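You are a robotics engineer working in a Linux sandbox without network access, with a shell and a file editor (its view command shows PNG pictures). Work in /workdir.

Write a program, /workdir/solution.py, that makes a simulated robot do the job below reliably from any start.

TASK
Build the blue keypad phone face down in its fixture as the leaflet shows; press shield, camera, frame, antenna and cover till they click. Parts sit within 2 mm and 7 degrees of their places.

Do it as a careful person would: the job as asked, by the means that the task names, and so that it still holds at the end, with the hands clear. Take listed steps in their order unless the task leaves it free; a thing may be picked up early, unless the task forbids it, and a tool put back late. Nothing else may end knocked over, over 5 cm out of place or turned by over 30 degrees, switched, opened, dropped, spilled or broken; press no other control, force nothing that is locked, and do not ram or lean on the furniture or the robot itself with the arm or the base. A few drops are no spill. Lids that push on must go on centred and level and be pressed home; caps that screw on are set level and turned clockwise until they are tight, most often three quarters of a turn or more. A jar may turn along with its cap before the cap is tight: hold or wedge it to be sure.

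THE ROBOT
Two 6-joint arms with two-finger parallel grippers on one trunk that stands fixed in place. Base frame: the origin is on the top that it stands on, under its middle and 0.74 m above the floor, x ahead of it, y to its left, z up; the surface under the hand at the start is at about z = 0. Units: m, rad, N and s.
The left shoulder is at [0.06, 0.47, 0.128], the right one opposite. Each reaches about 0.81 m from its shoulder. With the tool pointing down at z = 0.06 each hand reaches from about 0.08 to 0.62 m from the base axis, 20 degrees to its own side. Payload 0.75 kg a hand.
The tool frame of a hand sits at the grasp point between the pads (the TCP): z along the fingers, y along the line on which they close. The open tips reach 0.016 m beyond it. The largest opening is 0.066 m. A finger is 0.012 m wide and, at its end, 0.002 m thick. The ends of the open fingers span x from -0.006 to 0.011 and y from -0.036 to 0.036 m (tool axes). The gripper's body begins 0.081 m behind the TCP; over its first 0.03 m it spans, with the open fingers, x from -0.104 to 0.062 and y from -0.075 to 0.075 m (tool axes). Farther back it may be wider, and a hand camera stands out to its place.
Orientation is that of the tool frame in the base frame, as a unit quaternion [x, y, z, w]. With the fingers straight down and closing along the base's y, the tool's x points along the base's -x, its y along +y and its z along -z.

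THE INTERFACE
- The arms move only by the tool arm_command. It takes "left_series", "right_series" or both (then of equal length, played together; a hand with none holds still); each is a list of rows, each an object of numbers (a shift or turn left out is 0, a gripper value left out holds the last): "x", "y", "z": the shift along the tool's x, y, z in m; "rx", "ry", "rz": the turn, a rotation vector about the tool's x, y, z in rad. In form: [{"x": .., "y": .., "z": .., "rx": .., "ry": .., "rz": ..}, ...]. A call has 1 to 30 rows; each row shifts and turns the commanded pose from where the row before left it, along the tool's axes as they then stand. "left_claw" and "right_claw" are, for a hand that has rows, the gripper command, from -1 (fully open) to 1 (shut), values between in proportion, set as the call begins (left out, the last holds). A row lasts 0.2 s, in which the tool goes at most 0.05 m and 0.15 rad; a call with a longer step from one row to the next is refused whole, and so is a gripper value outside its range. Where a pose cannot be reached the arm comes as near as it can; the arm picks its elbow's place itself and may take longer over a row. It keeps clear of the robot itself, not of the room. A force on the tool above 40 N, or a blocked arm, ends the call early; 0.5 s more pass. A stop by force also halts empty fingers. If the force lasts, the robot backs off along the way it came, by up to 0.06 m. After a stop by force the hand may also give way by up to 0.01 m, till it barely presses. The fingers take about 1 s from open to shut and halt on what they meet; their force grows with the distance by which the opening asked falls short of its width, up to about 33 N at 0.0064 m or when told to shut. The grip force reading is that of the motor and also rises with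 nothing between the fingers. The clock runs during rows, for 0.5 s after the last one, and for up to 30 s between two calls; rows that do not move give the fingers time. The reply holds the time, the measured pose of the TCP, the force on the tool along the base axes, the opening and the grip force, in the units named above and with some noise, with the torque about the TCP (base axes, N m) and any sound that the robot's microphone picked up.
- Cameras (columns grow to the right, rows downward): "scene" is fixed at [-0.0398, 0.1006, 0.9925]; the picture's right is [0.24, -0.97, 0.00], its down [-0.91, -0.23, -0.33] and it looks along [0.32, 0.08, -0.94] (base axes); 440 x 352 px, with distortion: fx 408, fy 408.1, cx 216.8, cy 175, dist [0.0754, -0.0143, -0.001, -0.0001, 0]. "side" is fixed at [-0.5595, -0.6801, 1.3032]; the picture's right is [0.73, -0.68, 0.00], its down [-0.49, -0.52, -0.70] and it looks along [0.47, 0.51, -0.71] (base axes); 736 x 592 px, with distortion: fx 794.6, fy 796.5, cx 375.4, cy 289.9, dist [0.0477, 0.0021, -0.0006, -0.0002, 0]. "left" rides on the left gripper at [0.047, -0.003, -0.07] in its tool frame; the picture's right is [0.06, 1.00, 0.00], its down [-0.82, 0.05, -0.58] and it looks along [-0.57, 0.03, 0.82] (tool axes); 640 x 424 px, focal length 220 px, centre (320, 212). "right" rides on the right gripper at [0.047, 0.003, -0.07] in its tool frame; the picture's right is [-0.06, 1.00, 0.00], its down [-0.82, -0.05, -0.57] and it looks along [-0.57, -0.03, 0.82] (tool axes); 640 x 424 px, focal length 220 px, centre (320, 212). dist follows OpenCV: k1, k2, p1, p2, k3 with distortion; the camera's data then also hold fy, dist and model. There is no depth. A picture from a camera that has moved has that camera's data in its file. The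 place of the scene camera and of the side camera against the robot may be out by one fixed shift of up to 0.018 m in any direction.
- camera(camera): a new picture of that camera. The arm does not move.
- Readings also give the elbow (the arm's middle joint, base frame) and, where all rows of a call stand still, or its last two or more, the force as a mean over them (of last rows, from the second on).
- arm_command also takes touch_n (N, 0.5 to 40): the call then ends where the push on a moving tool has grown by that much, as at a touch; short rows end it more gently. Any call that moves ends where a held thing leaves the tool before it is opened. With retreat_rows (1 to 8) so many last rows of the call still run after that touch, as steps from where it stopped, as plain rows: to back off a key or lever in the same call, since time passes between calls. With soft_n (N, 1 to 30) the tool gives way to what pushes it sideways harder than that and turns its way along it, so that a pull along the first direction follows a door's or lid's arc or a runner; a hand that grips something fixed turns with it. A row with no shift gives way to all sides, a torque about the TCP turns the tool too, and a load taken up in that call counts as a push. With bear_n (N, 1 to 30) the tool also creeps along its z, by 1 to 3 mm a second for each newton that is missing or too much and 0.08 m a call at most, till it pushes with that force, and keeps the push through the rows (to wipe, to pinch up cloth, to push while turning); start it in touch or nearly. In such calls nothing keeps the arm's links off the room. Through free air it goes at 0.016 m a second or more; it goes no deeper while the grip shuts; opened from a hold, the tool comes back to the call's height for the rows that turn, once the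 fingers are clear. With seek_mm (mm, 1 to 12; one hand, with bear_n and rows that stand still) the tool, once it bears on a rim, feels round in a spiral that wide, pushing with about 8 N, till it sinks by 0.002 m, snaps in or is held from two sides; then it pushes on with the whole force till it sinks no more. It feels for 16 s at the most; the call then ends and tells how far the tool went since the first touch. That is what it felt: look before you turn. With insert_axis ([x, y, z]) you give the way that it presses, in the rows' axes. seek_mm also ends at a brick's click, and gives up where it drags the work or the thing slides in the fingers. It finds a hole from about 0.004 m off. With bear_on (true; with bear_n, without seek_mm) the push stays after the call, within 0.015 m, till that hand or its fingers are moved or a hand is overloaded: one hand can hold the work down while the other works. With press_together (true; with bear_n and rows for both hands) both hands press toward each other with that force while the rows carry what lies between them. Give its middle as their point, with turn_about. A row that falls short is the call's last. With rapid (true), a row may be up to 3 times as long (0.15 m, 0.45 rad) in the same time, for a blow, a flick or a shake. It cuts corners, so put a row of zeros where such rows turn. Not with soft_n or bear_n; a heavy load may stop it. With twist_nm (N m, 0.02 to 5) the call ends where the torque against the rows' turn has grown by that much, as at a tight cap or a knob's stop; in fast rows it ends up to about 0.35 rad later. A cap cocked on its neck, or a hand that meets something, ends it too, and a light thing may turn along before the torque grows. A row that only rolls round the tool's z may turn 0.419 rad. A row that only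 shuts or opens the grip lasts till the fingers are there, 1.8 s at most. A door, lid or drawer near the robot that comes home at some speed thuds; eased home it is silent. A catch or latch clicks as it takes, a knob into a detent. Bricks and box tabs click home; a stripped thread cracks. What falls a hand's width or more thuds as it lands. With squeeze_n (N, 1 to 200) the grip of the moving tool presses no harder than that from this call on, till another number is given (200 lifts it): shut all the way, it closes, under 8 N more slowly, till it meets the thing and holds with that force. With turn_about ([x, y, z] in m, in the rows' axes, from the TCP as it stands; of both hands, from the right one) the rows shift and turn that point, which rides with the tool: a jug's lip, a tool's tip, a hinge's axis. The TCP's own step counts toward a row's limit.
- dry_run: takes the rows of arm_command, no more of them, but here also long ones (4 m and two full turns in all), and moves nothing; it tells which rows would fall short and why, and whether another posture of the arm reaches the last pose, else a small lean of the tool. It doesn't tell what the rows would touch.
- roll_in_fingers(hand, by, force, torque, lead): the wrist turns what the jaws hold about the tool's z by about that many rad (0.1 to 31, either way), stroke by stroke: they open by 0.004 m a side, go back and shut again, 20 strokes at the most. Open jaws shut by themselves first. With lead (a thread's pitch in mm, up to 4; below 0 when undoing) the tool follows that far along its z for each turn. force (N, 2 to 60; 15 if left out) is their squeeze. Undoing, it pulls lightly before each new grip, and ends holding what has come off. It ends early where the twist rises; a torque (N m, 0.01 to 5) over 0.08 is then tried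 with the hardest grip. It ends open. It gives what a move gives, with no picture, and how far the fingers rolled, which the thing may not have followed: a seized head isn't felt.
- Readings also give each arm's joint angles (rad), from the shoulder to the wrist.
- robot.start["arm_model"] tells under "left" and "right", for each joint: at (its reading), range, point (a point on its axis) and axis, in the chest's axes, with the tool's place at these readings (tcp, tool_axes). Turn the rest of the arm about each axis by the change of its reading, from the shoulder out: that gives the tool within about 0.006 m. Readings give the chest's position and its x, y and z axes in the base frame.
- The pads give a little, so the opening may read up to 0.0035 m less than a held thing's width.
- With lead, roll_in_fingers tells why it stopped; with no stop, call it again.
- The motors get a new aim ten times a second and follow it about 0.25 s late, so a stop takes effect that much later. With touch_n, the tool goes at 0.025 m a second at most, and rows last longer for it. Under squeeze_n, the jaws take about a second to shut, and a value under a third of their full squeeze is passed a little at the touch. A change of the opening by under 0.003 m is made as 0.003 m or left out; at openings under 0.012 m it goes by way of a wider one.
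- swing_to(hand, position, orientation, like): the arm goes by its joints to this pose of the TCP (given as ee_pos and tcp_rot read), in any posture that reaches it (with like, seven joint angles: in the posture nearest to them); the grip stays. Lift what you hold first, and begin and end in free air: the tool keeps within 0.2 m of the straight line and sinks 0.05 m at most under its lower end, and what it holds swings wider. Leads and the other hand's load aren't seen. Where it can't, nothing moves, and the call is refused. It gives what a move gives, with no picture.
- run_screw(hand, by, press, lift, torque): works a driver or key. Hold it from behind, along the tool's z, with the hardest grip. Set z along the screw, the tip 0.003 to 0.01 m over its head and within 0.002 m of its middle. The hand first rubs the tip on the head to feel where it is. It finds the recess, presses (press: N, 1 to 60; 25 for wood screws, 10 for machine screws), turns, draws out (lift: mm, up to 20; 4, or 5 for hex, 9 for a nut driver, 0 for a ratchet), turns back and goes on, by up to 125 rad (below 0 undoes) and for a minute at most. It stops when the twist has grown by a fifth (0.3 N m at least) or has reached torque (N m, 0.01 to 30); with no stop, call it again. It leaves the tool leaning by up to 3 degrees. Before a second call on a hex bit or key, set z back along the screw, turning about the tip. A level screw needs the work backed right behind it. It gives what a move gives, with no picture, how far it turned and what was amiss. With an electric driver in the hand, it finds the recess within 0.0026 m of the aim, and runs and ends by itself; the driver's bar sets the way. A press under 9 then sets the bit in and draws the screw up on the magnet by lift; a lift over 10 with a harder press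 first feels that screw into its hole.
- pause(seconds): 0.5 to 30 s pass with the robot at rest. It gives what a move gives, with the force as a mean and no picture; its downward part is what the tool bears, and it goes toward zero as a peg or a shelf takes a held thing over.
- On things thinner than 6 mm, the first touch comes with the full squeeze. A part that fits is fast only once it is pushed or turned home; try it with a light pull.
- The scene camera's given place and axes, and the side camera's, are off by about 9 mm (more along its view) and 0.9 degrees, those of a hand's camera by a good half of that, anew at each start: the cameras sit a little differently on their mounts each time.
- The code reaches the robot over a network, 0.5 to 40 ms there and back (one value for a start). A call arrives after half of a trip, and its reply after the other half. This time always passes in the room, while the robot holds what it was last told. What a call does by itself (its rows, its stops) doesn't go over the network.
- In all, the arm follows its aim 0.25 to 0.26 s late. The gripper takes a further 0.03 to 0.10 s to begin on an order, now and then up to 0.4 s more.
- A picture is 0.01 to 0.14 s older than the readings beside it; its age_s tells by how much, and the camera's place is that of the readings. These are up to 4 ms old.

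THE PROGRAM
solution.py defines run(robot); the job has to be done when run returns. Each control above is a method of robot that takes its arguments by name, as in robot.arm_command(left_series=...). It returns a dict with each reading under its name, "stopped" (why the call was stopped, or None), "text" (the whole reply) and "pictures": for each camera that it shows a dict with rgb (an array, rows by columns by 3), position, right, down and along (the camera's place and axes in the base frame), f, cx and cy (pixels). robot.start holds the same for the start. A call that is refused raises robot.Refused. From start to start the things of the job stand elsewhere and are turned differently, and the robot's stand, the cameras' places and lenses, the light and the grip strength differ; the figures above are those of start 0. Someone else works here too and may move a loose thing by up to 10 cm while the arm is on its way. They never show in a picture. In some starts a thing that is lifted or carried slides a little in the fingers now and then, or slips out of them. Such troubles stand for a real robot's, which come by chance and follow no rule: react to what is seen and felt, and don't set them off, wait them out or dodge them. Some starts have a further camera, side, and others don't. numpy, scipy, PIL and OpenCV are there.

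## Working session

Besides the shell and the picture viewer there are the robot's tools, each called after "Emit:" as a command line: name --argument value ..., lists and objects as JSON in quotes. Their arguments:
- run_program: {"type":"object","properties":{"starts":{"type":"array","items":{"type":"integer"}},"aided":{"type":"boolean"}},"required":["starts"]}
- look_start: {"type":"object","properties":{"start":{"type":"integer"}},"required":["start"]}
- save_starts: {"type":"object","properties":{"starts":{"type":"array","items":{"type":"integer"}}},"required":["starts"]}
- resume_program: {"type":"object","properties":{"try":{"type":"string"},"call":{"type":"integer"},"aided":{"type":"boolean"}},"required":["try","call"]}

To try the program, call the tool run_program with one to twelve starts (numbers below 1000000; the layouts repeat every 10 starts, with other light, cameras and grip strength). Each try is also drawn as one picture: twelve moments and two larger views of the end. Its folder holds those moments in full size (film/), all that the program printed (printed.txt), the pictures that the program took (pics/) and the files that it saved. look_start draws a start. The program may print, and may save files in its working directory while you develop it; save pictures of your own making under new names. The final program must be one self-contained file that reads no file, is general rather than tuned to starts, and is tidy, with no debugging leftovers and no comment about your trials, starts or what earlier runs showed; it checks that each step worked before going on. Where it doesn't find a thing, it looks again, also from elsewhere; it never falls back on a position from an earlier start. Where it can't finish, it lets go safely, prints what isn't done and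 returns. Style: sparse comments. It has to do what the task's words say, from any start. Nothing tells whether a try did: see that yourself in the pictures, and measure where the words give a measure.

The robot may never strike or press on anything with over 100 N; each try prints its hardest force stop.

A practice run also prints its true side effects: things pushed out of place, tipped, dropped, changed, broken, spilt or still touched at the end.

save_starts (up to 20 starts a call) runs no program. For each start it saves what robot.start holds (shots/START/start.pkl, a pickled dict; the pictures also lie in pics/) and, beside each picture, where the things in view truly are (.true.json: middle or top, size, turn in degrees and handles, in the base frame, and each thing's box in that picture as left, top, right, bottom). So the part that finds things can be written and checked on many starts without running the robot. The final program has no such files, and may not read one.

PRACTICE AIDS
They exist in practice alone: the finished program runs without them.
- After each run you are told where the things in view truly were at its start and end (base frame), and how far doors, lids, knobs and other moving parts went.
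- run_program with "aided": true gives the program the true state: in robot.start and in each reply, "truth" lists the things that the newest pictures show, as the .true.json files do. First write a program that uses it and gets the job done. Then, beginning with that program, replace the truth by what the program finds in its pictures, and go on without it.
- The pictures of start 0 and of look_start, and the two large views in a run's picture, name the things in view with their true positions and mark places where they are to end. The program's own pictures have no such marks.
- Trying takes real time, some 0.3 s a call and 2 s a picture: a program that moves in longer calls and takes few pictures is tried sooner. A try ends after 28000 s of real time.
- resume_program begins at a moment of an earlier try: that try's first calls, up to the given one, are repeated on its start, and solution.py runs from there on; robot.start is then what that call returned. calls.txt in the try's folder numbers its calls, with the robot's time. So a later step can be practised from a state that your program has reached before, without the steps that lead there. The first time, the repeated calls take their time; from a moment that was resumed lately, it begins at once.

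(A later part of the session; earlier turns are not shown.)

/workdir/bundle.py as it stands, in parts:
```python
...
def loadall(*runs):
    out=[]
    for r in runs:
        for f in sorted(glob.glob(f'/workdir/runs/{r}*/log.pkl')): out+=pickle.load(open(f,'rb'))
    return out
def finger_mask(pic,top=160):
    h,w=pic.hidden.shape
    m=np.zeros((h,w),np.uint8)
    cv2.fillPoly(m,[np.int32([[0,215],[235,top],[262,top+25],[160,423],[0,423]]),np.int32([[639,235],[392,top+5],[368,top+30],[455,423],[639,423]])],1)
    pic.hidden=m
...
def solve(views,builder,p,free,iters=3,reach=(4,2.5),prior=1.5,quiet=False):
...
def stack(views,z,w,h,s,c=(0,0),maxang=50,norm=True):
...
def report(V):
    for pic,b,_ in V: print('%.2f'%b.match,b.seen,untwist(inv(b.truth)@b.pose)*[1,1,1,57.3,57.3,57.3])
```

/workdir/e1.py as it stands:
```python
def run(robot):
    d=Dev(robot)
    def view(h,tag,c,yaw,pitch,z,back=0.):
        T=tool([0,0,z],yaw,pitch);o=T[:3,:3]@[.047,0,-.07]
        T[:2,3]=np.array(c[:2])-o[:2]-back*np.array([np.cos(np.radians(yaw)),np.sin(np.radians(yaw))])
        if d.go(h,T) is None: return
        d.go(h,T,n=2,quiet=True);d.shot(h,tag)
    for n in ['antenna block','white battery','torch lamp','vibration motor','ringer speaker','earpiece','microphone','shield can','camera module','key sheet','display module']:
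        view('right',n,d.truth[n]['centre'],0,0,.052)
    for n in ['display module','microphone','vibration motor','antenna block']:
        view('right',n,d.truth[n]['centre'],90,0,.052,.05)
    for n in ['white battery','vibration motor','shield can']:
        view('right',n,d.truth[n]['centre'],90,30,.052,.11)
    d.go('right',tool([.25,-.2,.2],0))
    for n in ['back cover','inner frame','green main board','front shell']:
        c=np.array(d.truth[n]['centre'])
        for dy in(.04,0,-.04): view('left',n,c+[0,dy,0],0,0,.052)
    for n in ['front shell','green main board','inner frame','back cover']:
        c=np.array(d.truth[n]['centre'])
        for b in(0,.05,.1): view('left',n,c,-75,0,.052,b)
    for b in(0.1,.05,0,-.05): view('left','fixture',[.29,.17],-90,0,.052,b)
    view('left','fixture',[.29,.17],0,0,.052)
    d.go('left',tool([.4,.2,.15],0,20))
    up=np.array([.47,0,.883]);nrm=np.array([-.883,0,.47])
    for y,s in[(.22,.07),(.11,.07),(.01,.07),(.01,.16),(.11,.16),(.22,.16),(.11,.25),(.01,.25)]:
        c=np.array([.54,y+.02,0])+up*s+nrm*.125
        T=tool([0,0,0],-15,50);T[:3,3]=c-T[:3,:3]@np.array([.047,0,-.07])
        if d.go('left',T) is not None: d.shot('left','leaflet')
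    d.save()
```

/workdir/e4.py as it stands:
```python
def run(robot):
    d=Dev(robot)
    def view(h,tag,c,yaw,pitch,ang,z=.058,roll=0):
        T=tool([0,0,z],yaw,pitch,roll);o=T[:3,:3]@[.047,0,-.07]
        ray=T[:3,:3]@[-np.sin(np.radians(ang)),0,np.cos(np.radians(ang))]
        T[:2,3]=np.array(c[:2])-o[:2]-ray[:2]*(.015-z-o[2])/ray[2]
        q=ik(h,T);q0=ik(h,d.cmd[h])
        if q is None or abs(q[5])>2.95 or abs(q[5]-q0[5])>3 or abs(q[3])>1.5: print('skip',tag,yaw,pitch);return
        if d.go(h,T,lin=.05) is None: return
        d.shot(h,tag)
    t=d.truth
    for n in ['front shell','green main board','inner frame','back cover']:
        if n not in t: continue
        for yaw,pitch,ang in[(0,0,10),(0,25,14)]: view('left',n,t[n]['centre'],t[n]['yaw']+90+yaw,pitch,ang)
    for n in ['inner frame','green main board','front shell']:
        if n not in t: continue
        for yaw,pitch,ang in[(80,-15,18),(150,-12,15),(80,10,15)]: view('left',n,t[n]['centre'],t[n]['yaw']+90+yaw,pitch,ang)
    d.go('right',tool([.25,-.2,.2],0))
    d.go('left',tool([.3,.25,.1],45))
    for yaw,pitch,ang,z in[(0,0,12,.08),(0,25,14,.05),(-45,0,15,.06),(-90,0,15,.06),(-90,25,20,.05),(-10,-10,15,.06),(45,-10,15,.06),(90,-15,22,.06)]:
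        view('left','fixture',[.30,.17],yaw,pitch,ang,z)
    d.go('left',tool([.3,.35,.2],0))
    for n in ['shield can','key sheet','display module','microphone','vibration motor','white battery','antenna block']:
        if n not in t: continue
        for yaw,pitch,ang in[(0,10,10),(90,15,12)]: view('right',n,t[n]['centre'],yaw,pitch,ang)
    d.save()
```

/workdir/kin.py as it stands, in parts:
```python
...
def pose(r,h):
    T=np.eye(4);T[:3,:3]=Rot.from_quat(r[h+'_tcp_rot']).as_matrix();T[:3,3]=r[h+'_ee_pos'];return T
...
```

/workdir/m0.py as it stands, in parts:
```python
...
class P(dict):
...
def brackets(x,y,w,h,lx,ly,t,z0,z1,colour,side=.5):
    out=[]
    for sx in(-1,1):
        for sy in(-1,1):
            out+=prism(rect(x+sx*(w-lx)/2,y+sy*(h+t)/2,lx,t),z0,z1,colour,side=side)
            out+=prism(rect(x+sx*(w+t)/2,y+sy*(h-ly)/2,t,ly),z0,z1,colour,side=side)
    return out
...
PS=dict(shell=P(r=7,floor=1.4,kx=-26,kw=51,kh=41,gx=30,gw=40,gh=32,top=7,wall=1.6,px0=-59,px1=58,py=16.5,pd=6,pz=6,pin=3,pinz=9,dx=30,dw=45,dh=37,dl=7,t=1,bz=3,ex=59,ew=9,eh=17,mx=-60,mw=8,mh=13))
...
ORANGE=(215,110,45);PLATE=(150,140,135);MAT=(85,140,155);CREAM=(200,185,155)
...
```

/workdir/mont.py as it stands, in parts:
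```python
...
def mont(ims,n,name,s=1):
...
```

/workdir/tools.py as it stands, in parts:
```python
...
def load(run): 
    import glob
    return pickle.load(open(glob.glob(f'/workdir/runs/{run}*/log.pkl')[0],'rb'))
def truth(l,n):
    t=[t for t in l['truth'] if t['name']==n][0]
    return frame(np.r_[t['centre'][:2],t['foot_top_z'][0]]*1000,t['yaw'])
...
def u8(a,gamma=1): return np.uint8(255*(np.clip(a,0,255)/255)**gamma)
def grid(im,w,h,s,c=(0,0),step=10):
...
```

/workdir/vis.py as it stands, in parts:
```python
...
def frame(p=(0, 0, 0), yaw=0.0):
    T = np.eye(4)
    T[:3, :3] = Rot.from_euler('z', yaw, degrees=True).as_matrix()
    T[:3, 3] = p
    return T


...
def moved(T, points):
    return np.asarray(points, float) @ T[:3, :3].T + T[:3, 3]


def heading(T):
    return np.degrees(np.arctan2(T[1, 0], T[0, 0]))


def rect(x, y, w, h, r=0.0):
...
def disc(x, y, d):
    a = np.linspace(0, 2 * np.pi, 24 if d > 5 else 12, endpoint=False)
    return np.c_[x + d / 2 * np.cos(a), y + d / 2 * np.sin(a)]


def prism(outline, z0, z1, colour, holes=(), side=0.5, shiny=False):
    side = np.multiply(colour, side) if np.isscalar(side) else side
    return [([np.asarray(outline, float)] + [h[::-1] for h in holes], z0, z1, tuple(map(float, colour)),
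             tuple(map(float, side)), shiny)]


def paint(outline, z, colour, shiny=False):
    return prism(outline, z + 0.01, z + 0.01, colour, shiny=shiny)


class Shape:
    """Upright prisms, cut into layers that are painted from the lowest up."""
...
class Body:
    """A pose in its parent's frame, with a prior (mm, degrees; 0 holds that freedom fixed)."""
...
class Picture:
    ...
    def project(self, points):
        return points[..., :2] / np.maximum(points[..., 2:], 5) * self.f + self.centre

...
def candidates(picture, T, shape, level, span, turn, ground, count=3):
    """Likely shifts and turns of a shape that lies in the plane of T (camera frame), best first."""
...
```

View /workdir/v/a.png

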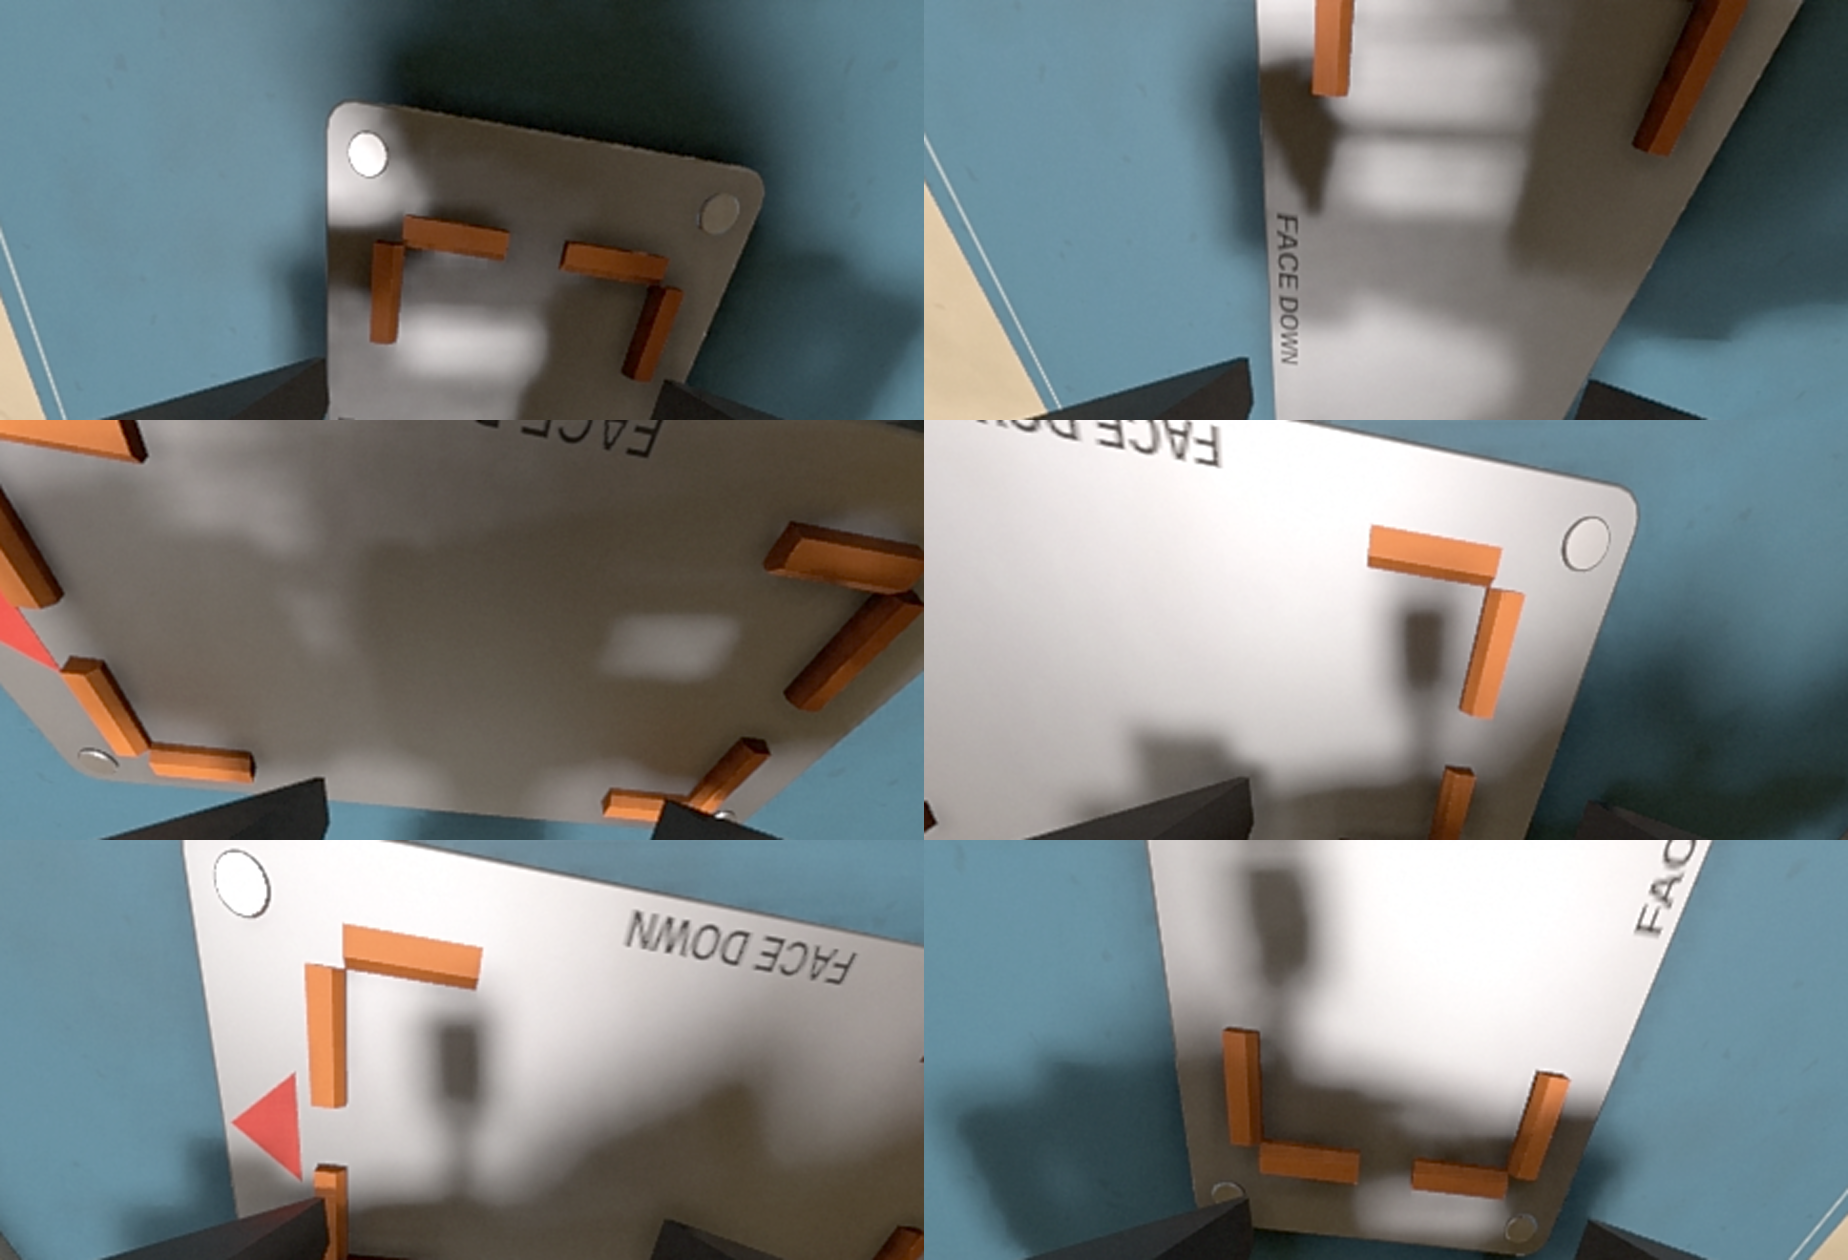

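```bash
cd /workdir; cat >> m0.py <<'E'
def fixture(p):
    s=prism(rect(0,0,p.w,p.h,p.r),-p.th,0,PLATE)
    s+=brackets(0,0,p.iw,p.ih,p.lx,p.ly,p.t,0,p.z0,np.multiply(ORANGE,.8),.7)
    for sx in(-1,1):
        for sy in(-1,1):
            s+=prism(rect(sx*(p.iw-p.lx)/2,sy*(p.ih+p.t+p.c)/2,p.lx,p.t-p.c),p.z0,p.z,ORANGE,side=.75)
            s+=prism(rect(sx*(p.iw+p.t+p.c)/2,sy*(p.ih-p.ly)/2,p.t-p.c,p.ly),p.z0,p.z,ORANGE,side=.75)
    s+=paint([(p.a1,0),(p.a0,p.aw),(p.a0,-p.aw)],0,(190,60,50))
    for x in(-p.sx,p.sx):
        for y in(-p.sy,p.sy): s+=prism(disc(x,y,p.sd),0,.8,(185,175,165),shiny=True)
    return s
PS['fixture']=P(w=180,h=92,r=6,th=5,iw=134.8,ih=56.8,lx=22,ly=22,t=5,c=2,z0=3.5,z=5.5,a0=76,a1=88,aw=10,sx=82,sy=38,sd=8)
E
cat > t1.py <<'E'
from bundle import *
L=[l for l in loadall('003','007') if l['tag']=='fixture']
p=PS['fixture'];S=Shape(fixture(p));V=[]
for l in L:
    pic=Picture(l['pic']);finger_mask(pic);pic.ground=MAT;cam=Body(None,inv(pic.pose));T=frame((300,175,8),-90)
    best=None
    for sc,D in candidates(pic,cam.pose@T,S,3,40,24,MAT):
        b=Body(cam,T@D,(4,4,5,2,2,3),S);r=fit(pic,[b],(12,8,5,4,2.5));b.truth=T
        if r is not None and (best is None or b.match>best.match): best=b
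    if best: V.append((pic,best,[]))
m=np.median([v[1].match for v in V]);V=[v for v in V if v[1].match>.85*m]
solve(V,fixture,p,[x for x in p if x not in('iw','th')],3,reach=(8,5,4),quiet=True)
solve(V,fixture,p,[x for x in p if x not in('iw',)],5,quiet=True)
report(V)
m=np.median([v[1].match for v in V]);V=[v for v in V if v[1].match>.85*m]
mont([grid(u8(stack(V,z,200,110,7),.7),200,110,7) for z in (0,)],1,'a')
E
time python3 t1.py
cat > t2.py <<'E'
from bundle import *
L=[l for l in loadall('003','006') if l['hand']=='right']
names=['display module','key sheet','white battery','shield can','antenna block','ringer speaker','earpiece','microphone','vibration motor','torch lamp','camera module']
ims=[]
for n in names:
  c=[]
  for i,l in enumerate(L):
    try:T=truth(l,n)
    except: continue
    pic=Picture(l['pic']);finger_mask(pic)
    P_=T[:3,3][None];q=moved(inv(pic.pose),P_);u,v=pic.project(q)[0]
    e=pic.pose[:3,3]-P_[0];ang=np.degrees(np.arccos(e[2]/np.linalg.norm(e)))
    if 80<u<560 and 50<v<260 and not pic.hidden[int(v)-30:int(v)+30,int(u)-30:int(u)+30].mean()>.1: c.append((q[0,2],i,int(u),int(v),ang))
  c.sort()
  R=80 if names.index(n)<3 else 50 if names.index(n)<5 else 32
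  for z,i,u,v,ang in [x for x in c if x[4]<18][:2]+[x for x in c if x[4]>28][:3]:
    im=np.pad(u8(L[i]['pic']['rgb'],.75),((100,100),(100,100),(0,0)))[v+100-R:v+100+R,u+100-R:u+100+R];ims.append(cv2.resize(im,(220,220),interpolation=cv2.INTER_CUBIC))
  while len(ims)%5: ims.append(ims[-1]*0)
mont(ims,10,'b')
E
python3 t2.py
```

```text
match 0.602 24 w=182.09(0.07) h=90.91(0.05) r=5.94(0.13) ih=56.85(0.03) lx=21.94(0.03) ly=21.98(0.03) t=5.87(0.02) c=1.71(0.02) z0=2.45(0.03) z=4.93(0.03) a0=76.94(0.04) a1=89.9(0.09) aw=11.01(0.08) sx=82.82(0.04) sy=37.32(0.04) sd=7.85(0.04)
match 0.632 24 w=182.11(0.06) h=90.72(0.04) r=5.77(0.11) th=6.23(0.58) ih=56.83(0.03) lx=21.95(0.03) ly=21.96(0.03) t=5.87(0.02) c=1.73(0.02) z0=2.44(0.03) z=4.9(0.03) a0=76.92(0.04) a1=89.87(0.09) aw=10.97(0.08) sx=83.04(0.04) sy=37.1(0.04) sd=7.6(0.04)
0.59 627 [-0.51  9.47 -1.   -1.8   0.96  2.24]
0.63 561 [-1.04  8.18  0.08 -1.82  1.09  2.29]
0.56 361 [-1.13  6.77  1.21 -1.07  1.02  2.62]
0.72 862 [ 3.13 13.69  1.41 -1.67  1.02  2.28]
0.59 675 [13.06 10.12  6.68  0.72 -2.52 -4.79]
0.61 373 [15.   17.29  2.51  0.89 -2.9  -4.66]
0.70 523 [11.09 16.17  7.97  2.53 -2.3  -4.17]
0.67 688 [ 7.96 11.66  5.33  0.29 -2.48 -4.78]
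0.69 733 [ 6.37  6.25  5.86  0.48 -2.46 -4.72]
0.69 1195 [ 4.18 -0.6   4.54 -0.74 -0.43 -5.16]
0.66 585 [ 8.    1.15  6.2   0.19 -2.58 -4.73]
0.52 435 [12.22 -5.23  7.95  1.45 -2.05 -4.85]
0.68 709 [14.44  1.82  4.84  0.66 -2.93 -4.8 ]
0.59 685 [12.26  8.85  0.81  1.12 -0.44 -2.12]
0.58 369 [13.36 12.03 -1.19  1.46 -0.99 -1.92]
0.65 507 [11.81  9.89  1.95  1.44 -0.43 -1.9 ]
0.64 710 [10.03 13.62  0.13  0.9  -0.04 -1.99]
0.65 599 [ 6.15 14.41  0.31  1.2   0.2  -2.04]
0.55 1259 [ 7.19 11.95  2.71  1.22  0.58 -2.11]
0.68 829 [ 5.81 11.64  0.06  1.11  0.12 -2.14]
0.61 843 [ 6.58 15.3  -0.48  1.34  0.12 -2.02]
0.66 685 [ 3.1  11.4   0.26  0.72  0.24 -2.11]
0.55 387 [ 2.54  5.86 -0.42  0.86  0.93 -2.12]
0.67 765 [ 4.16  8.96  0.59  0.66  0.17 -2.06]
real	1m23.482s
user	1m27.157s
sys	0m1.482s
```

View /workdir/v/a.png

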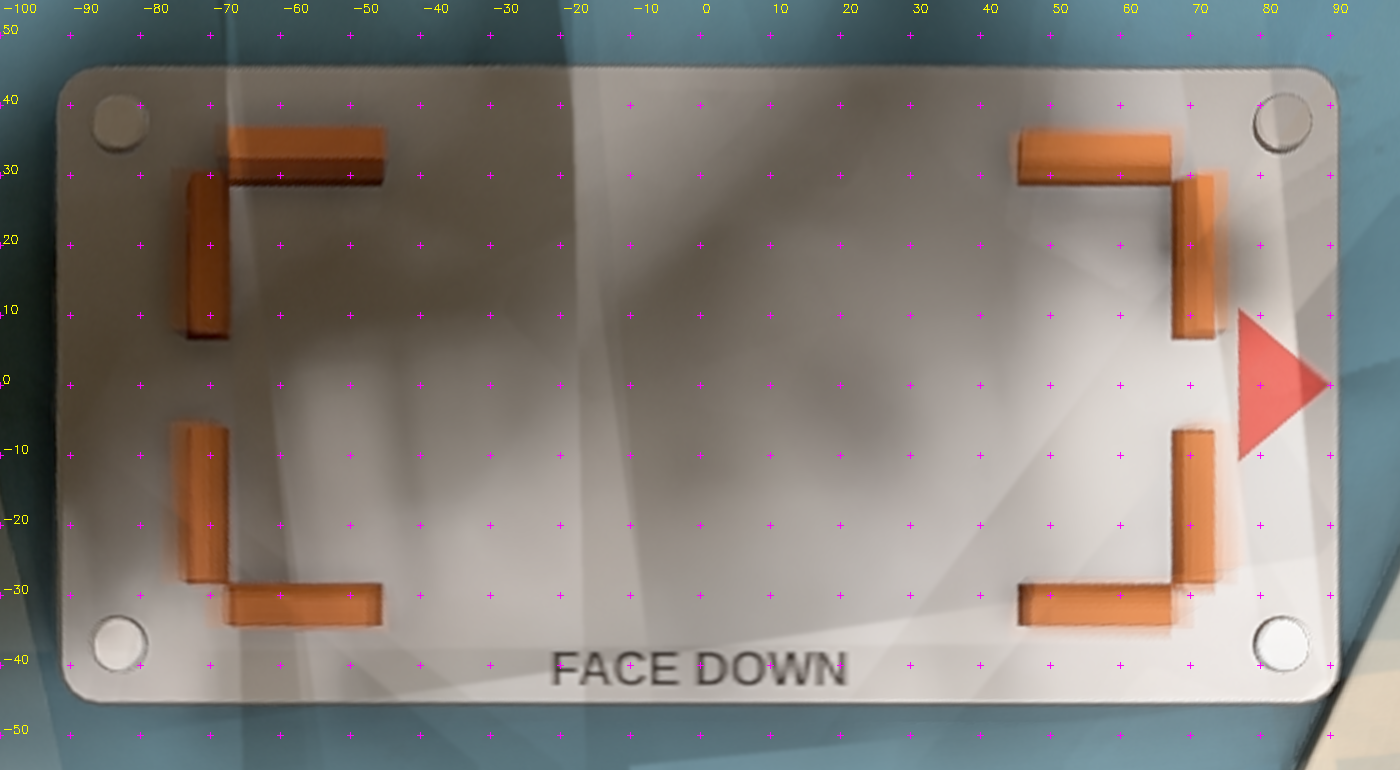

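View /workdir/v/b.png

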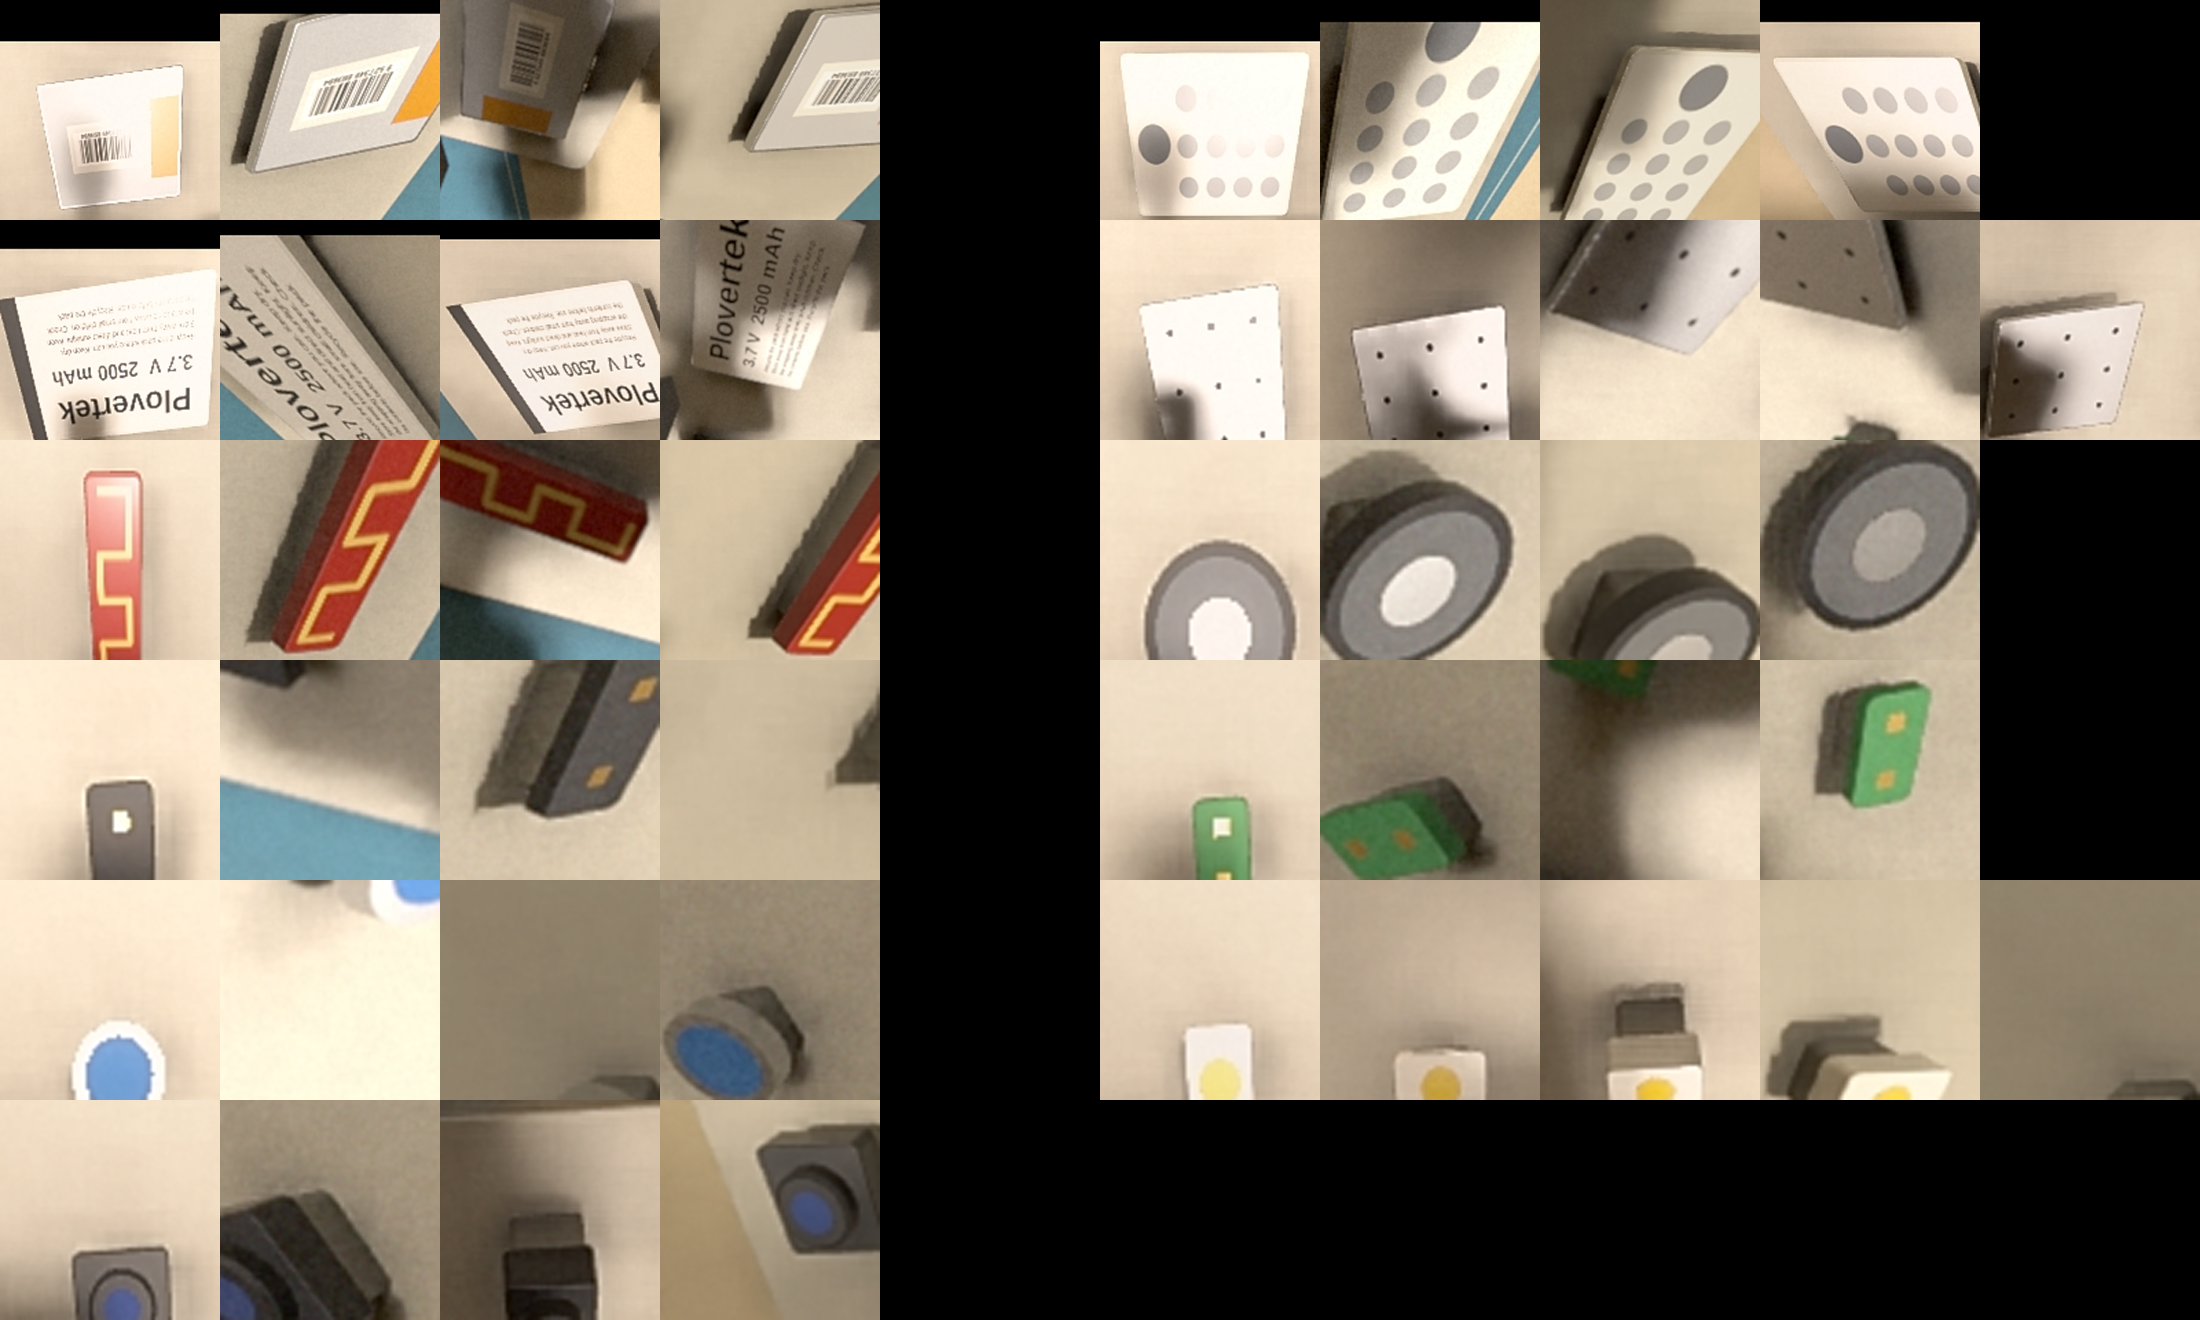

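```bash
cd /workdir; cat > t2.py <<'E'
from bundle import *
import json
acc={}
for s in range(10):
    ts={}
    bs=[]
    for f in glob.glob(f'shots/{s}/**/*.true.json',recursive=True):
        j=json.load(open(f)); j=j if isinstance(j,list) else j.get('things',j)
        for t in j:
            if t['name']=='parts board': bs.append(t)
            else: ts[t['name']]=t
    if s==0: print(bs[0], [b['size'] for b in bs])
    for n,t in ts.items():
        if n=='leaflet' or 'mailer' in n: continue
        big=n in('front shell','green main board','inner frame','back cover')
        b=[b for b in bs if (b['centre'][1]>.2)==big]
        if not b or 'yaw' not in t: continue
        B=frame(np.r_[b[0]['centre'][:2],0]*1000,b[0]['yaw']);T=frame(np.r_[t['centre'][:2],0]*1000,t['yaw'])
        D=inv(B)@T;acc.setdefault(n,[]).append(np.r_[D[:2,3],heading(D),t['foot_top_z']])
for n,a in acc.items(): print(n,len(a),np.mean(a,0)*[1,1,1,1000,1000],np.std(a,0)[:3])
E
python3 t2.py
```

```text
{'name': 'parts board', 'centre': [0.211, -0.045, 0.007], 'size': [0.19, 0.276, 0.013], 'yaw': -91.0, 'tilt': 0, 'foot_top_z': [0.0, 0.013], 'box': [353, 331, 508, 460]} [[0.19, 0.276, 0.013], [0.19, 0.276, 0.013], [0.19, 0.276, 0.013], [0.19, 0.276, 0.013]]
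display module 10 [ -51.9  -102.03    3.     13.     17.  ] [0.66 0.38 0.  ]
key sheet 10 [  39.98 -102.1    -3.     13.     18.  ] [0.7  0.53 0.  ]
earpiece 10 [-65.91 -33.97  -0.    13.    17.  ] [0.47 0.55 0.  ]
microphone 10 [-21.79 -34.11  -0.    13.    17.  ] [0.43 0.22 0.  ]
ringer speaker 10 [-61.93  26.01  -0.    13.    19.  ] [0.33 0.5  0.  ]
vibration motor 10 [-5.68 26.01 -0.   13.   18.  ] [0.35 0.29 0.  ]
torch lamp 10 [44.26 26.01 -0.   13.   19.  ] [0.35 0.36 0.  ]
white battery 10 [26.33 96.05  3.   13.   20.  ] [0.47 0.49 0.  ]
shield can 10 [ 28.15 -34.03   4.    13.    16.  ] [0.37 0.39 0.  ]
camera module 10 [ 76.18 -34.1   -0.    13.    24.  ] [0.28 0.48 0.  ]
antenna block 10 [-61.66  96.06  -3.    13.    19.  ] [0.45 0.56 0.  ]
```

```bash
cd /workdir; tail -20 m0.py; python3 - <<'E'
import json,glob
for f in glob.glob('shots/0/**/*.true.json',recursive=True):
    j=json.load(open(f)); j=j if isinstance(j,list) else j.get('things',j)
    print(f,[(t['name'],t['centre'],t['size']) for t in j if 'board' in t['name']])
E
grep -h "parts board" runs/007_start*/../007_start2/printed.txt | head -2
```

```text
def fixture(p):
    s=prism(rect(0,0,p.w,p.h,p.r),-p.th,0,PLATE)
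    s+=brackets(0,0,p.iw,p.ih,p.lx,p.ly,p.t,0,p.z,ORANGE,.6)
    s+=paint([(p.a1,0),(p.a0,p.aw),(p.a0,-p.aw)],0,(190,60,50))
    for x in(-p.sx,p.sx):
        for y in(-p.sy,p.sy): s+=prism(disc(x,y,p.sd),0,.8,(175,165,150))
    return s
PS['fixture']=P(w=172,h=90,r=6,th=5,iw=135,ih=57,lx=22,ly=22,t=4,z=5,a0=72,a1=84,aw=8,sx=78,sy=37,sd=8)
def fixture(p):
    s=prism(rect(0,0,p.w,p.h,p.r),-p.th,0,PLATE)
    s+=brackets(0,0,p.iw,p.ih,p.lx,p.ly,p.t,0,p.z0,np.multiply(ORANGE,.8),.7)
    for sx in(-1,1):
        for sy in(-1,1):
            s+=prism(rect(sx*(p.iw-p.lx)/2,sy*(p.ih+p.t+p.c)/2,p.lx,p.t-p.c),p.z0,p.z,ORANGE,side=.75)
            s+=prism(rect(sx*(p.iw+p.t+p.c)/2,sy*(p.ih-p.ly)/2,p.t-p.c,p.ly),p.z0,p.z,ORANGE,side=.75)
    s+=paint([(p.a1,0),(p.a0,p.aw),(p.a0,-p.aw)],0,(190,60,50))
    for x in(-p.sx,p.sx):
        for y in(-p.sy,p.sy): s+=prism(disc(x,y,p.sd),0,.8,(185,175,165),shiny=True)
    return s
PS['fixture']=P(w=180,h=92,r=6,th=5,iw=134.8,ih=56.8,lx=22,ly=22,t=5,c=2,z0=3.5,z=5.5,a0=76,a1=88,aw=10,sx=82,sy=38,sd=8)
shots/0/pics/000_side.true.json [('green main board', [0.298, 0.358, 0.015], [0.126, 0.044, 0.004]), ('parts board', [0.211, -0.045, 0.007], [0.19, 0.276, 0.013])]
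shots/0/pics/000_scene.true.json [('green main board', [0.298, 0.358, 0.015], [0.126, 0.044, 0.004]), ('parts board', [0.211, -0.045, 0.007], [0.19, 0.276, 0.013])]
shots/0/pics/000_right.true.json [('green main board', [0.298, 0.358, 0.015], [0.126, 0.044, 0.004]), ('parts board', [0.211, -0.045, 0.007], [0.19, 0.276, 0.013])]
shots/0/pics/000_left.true.json [('green main board', [0.298, 0.358, 0.015], [0.126, 0.044, 0.004]), ('parts board', [0.211, -0.045, 0.007], [0.19, 0.276, 0.013])]
```

```bash
cd /workdir; cat >> m0.py <<'E'
PS['fixture'].update(w=182,h=90.8,th=6,t=5.9,c=1.7,z0=2.45,z=4.9,a0=77,a1=89.9,aw=11,sx=83,sy=37.1,sd=7.7)
GOLD=(215,165,80)
def display(p):
    s=prism(rect(0,0,44,36,p.r),0,p.top,(200,195,190))
    s+=paint(rect(p.ox,0,p.ow,p.oh),p.top,(225,150,50))+paint(rect(p.bx,p.by,p.bw,p.bh),p.top,(130,122,115))
    return s
def keys(p):
    s=prism(rect(0,0,p.pw,p.ph,1),0,p.z0,(60,60,60))+prism(rect(0,0,55,45,p.r),p.z0,p.top,(230,222,205))
    s+=paint(disc(p.bx,0,p.bd),p.top,(130,128,128))
    for i in range(4):
        for j in(-1,0,1): s+=paint(disc(p.x0+i*p.dx,j*p.dy,p.d),p.top,(160,155,150))
    return s
def battery(p):
    s=prism(rect(0,0,60,40,p.r),0,p.top,(230,222,210))
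    s+=paint(rect(30-p.sw/2,0,p.sw,39.6),p.top,(70,65,62))
    return s
def shield(p):
    s=prism(rect(0,0,26,30,p.r),0,p.top,(175,165,158),shiny=True)
    for i in(-1,0,1):
        for j in(-1,0,1): s+=paint(disc(i*p.dx,j*p.dy,p.d),p.top,(45,40,38))
    return s
def antenna(p):
    s=prism(rect(0,0,11,42,p.r),0,p.top,(165,45,35))
    return s
def ringer(p):
    return prism(disc(0,0,20),0,p.top,(55,52,52))+paint(disc(0,0,p.d1),p.top,(120,118,115))+paint(disc(0,0,p.d2),p.top+.01,(195,188,178))
def earpiece(p):
    s=prism(rect(0,0,8,16,p.r),0,p.top,(60,57,58))
    for y in(-p.gy,p.gy): s+=paint(rect(p.gx,y,p.gw,p.gh),p.top,GOLD)
    return s
def mic(p):
    s=prism(rect(0,0,7,12,p.r),0,p.top,(65,135,65))
    for y in(-p.gy,p.gy): s+=paint(rect(p.gx,y,p.gw,p.gh),p.top,GOLD)
    return s
def motor(p): return prism(disc(0,0,12),0,p.top,(185,175,160),shiny=True)+paint(disc(0,0,p.d1),p.top,(70,120,185))
def torch(p): return prism(rect(0,0,8,12,p.r),0,p.top,(230,220,205),side=.6)+paint(disc(p.x,p.y,p.d1),p.top,(230,195,70))
def camera(p): return prism(rect(0,0,12,12,p.r),0,p.z0,(62,60,60))+prism(disc(0,0,p.d0),p.z0,p.top,(55,52,54))+paint(disc(0,0,p.d1),p.top,(65,75,145))
PS.update(display=P(r=1,top=4,ox=-17,ow=8,oh=24,bx=4,by=0,bw=16,bh=7),keys=P(pw=50,ph=40,z0=2,r=2,top=5,bx=19,bd=10,x0=-20,dx=9,dy=13,d=6),battery=P(r=1.5,top=7,sw=4),
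 shield=P(r=.8,top=3,dx=8,dy=9,d=1.4),antenna=P(r=1.5,top=6),ringer=P(top=6,d1=17,d2=8),earpiece=P(r=1.5,top=4,gx=0,gy=4,gw=2,gh=2),mic=P(r=1.5,top=4,gx=0,gy=3,gw=2,gh=2),
 motor=P(top=5,d1=8.5),torch=P(r=1,top=6,x=0,y=0,d1=5),camera=P(r=.8,z0=7,top=11,d0=8,d1=4.5))
LAY=dict(display=(-52,-102,3),keys=(40,-102,-3),earpiece=(-66,-34,0),mic=(-22,-34,0),shield=(28,-34,4),camera=(76,-34,0),ringer=(-62,26,0),motor=(-6,26,0),torch=(44,26,0),antenna=(-62,96,-3),battery=(26,96,3))
TN=dict(display='display module',keys='key sheet',earpiece='earpiece',mic='microphone',shield='shield can',camera='camera module',ringer='ringer speaker',motor='vibration motor',torch='torch lamp',antenna='antenna block',battery='white battery',shell='front shell',pcb='green main board',inner='inner frame',cover='back cover')
E
cat > small.py <<'E'
from bundle import *
import m0
def shapes(): return {n:Shape(getattr(m0,n)(PS[n])) for n in LAY}
def boardviews(L):
    pr=[]
    for n,(x,y,a) in LAY.items():
        F=frame((x,y,0),a)
        pr+=[([moved(F,np.c_[l,np.zeros(len(l))])[:,:2] for l in q[0]],)+q[1:] for q in getattr(m0,n)(PS[n])]
    S=Shape(pr);V=[];SS=shapes()
    for l in L:
        t=[t for t in l['truth'] if t['name'] in TN.values() and t['name'] not in('front shell','green main board','inner frame','back cover')]
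        if not t: continue
        t=max(t,key=lambda t:t['size'][0]);n=[k for k in TN if TN[k]==t['name']][0]
        T=truth(l,t['name'])@inv(frame((*LAY[n][:2],0),LAY[n][2]))
        pic=Picture(l['pic']);finger_mask(pic);pic.hidden[290:]=1;cam=Body(None,inv(pic.pose));best=None
        for sc,D in candidates(pic,cam.pose@T,S,5,25,7,CREAM,2):
            b=Body(cam,T@D,(5,5,5,3,3,3));bs={n:Body(b,frame((x,y,0),a),shape=SS[n]) for n,(x,y,a) in LAY.items()}
            r=fit(pic,list(bs.values()),(10,7,5,4,2.5));b.truth=T
            if r is not None:
                b.match=r['agree'].mean();b.seen=len(r['agree'])
                if best is None or b.match>best[1].match: best=(pic,b,bs)
        if best: V.append(best)
    return V
E
cat > t2.py <<'E'
from small import *
L=[l for l in loadall('003','006') if l['hand']=='right']
V=boardviews(L);report(V)
m=np.median([v[1].match for v in V]);V=[v for v in V if v[1].match>.75*m]
pickle.dump(V,open('V.pkl','wb'))
ims=[]
for n in LAY:
    w=64 if n in('display','keys','battery') else 48 if n in ('antenna','shield') else 24
    ims.append(grid(u8(stack([(p,bs[n],0) for p,b,bs in V],PS[n].top,w,w,480/w,maxang=40),.9),w,w,480/w,step=5))
mont(ims,4,'a')
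E
time python3 t2.py
```

```text
0.75 354 [  1.24   9.78 -15.46   0.38  -5.1    0.64]
0.32 322 [ 8.45 -3.02 -3.36  2.9  -1.54 -1.84]
0.43 464 [ 5.89 13.93 -0.28 -4.31 -3.6   5.17]
0.54 385 [ 0.64  9.39 -4.92  1.67 -4.62  0.76]
0.60 309 [ 0.35  9.94 -8.48  1.51 -4.9   0.63]
0.74 493 [ -0.62   9.8  -10.33  -0.09  -0.06   0.69]
0.47 559 [-0.51  9.04 -8.35 -2.22 -3.07  0.57]
0.28 606 [ 2.79 11.56 -2.48 -7.95 -6.25  3.35]
0.24 546 [11.81  9.57 -4.61 -0.45  2.06  5.88]
0.25 875 [10.35  6.99 -1.87 -0.73  1.   -0.42]
0.34 906 [ 1.36 10.25 -2.71 -1.94  1.13  0.28]
0.30 507 [-9.61 -8.11 -0.99 -4.02  3.89  4.12]
0.25 1020 [-5.11 -8.43 -3.58  2.27 -1.46 -2.25]
0.33 1052 [-13.64  10.21   6.25   4.55   1.24  -0.89]
0.35 436 [-3.62 12.65  1.48  2.55 -0.36  0.29]
0.78 581 [-12.41  -0.27  -5.51   0.66  -0.4    0.73]
0.71 1031 [-13.23  -0.24  -4.4    0.7   -0.2    0.7 ]
0.74 515 [-14.08  -0.67  -3.88   0.76  -0.42   0.68]
0.52 701 [10.74  5.21 -3.74 -0.08 -1.82 -1.3 ]
0.46 1045 [11.76 10.11 -0.95  0.61 -3.04  0.16]
0.51 943 [11.42  6.02 -3.11  0.29 -2.83 -1.13]
0.58 934 [12.83 11.53 -5.53 -0.31 -2.29 -0.46]
0.42 872 [10.94  3.95 -1.65 -2.19 -3.12 -1.69]
0.54 385 [11.94 11.4  -2.81  0.45 -2.07 -0.7 ]
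0.34 489 [11.84 -4.11 -0.27  1.29 -0.75 -2.1 ]
0.31 567 [14.99 11.29 -1.05 -2.14 -1.18  2.62]
0.72 412 [10.1   3.   -1.17 -0.58 -2.24 -1.11]
0.41 854 [15.37  8.   -1.88 -1.52 -0.32 -2.62]
0.67 479 [ 9.    1.14 -1.01 -1.27 -1.73 -0.96]
0.37 734 [12.85  5.52 -1.56 -1.49  2.06 -1.7 ]
0.83 248 [ 7.65  0.37  2.55 -1.23 -2.85 -1.54]
0.41 517 [10.97  6.84  2.71 -0.45 -5.21  0.07]
0.50 632 [ 2.11 -3.82 -0.27  0.46 -1.62  1.  ]
0.45 1007 [-3.51  5.37  2.55 -1.12  2.46  2.  ]
0.47 1014 [ 0.   -6.88 -1.04 -3.17  0.18  1.65]
0.50 851 [-5.08  4.16  3.45 -1.47  1.75  2.25]
0.53 961 [-0.19 -4.21  0.21 -1.16  1.23  1.61]
0.55 378 [-4.73  6.04  2.38  0.68  1.79  1.17]
0.72 574 [ 1.41 -3.87  1.74 -0.96  1.37  1.66]
0.53 502 [-3.93  6.25  0.68 -0.91  3.33  1.7 ]
0.82 402 [ 3.24 -3.29  3.15 -1.08  1.3   1.71]
0.44 834 [-2.19  5.06  0.37 -0.92  1.91  1.58]
0.60 427 [ 3.72 -2.4  -2.8   1.02 -2.44  0.89]
0.74 786 [0.43 6.14 2.85 0.83 1.93 1.52]
0.84 370 [ 5.96 -1.02  2.56 -0.84  1.78  2.04]
0.76 369 [0.84 7.54 3.17 0.4  0.01 1.79]
0.52 591 [-11.92  -6.1    3.2    1.64  -1.43   0.8 ]
0.40 1083 [-13.8   -6.79   2.6   -0.77   3.     0.93]
0.43 970 [-13.84  -9.89   5.1    0.48  -0.46   1.37]
0.45 832 [-14.53  -7.54   8.69  -0.87   4.88   1.12]
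0.48 1029 [-14.26  -7.49   3.43  -0.24   1.66   1.49]
0.34 410 [-13.47  -9.15   5.74   0.01  -1.08  -0.83]
0.68 610 [-11.99  -6.51   4.73   0.1    1.94   1.53]
0.32 632 [-14.85   5.17   1.41  -0.14   3.05   1.75]
0.25 354 [-11.1    8.79  -1.17  -1.21  -3.08  -0.21]
0.29 1071 [-18.96  -3.29   1.82   3.8    4.45   2.86]
0.62 448 [-9.07 -2.55 -0.49  2.06 -2.62  0.51]
0.74 628 [-9.3  -2.16  4.84  2.19  3.3   0.7 ]
0.78 423 [-6.88 -1.94  2.27  0.36  2.36  1.79]
0.76 307 [-9.34 -2.16  3.39  1.74  0.73  0.9 ]
real	0m31.260s
user	0m32.299s
sys	0m0.841s
```

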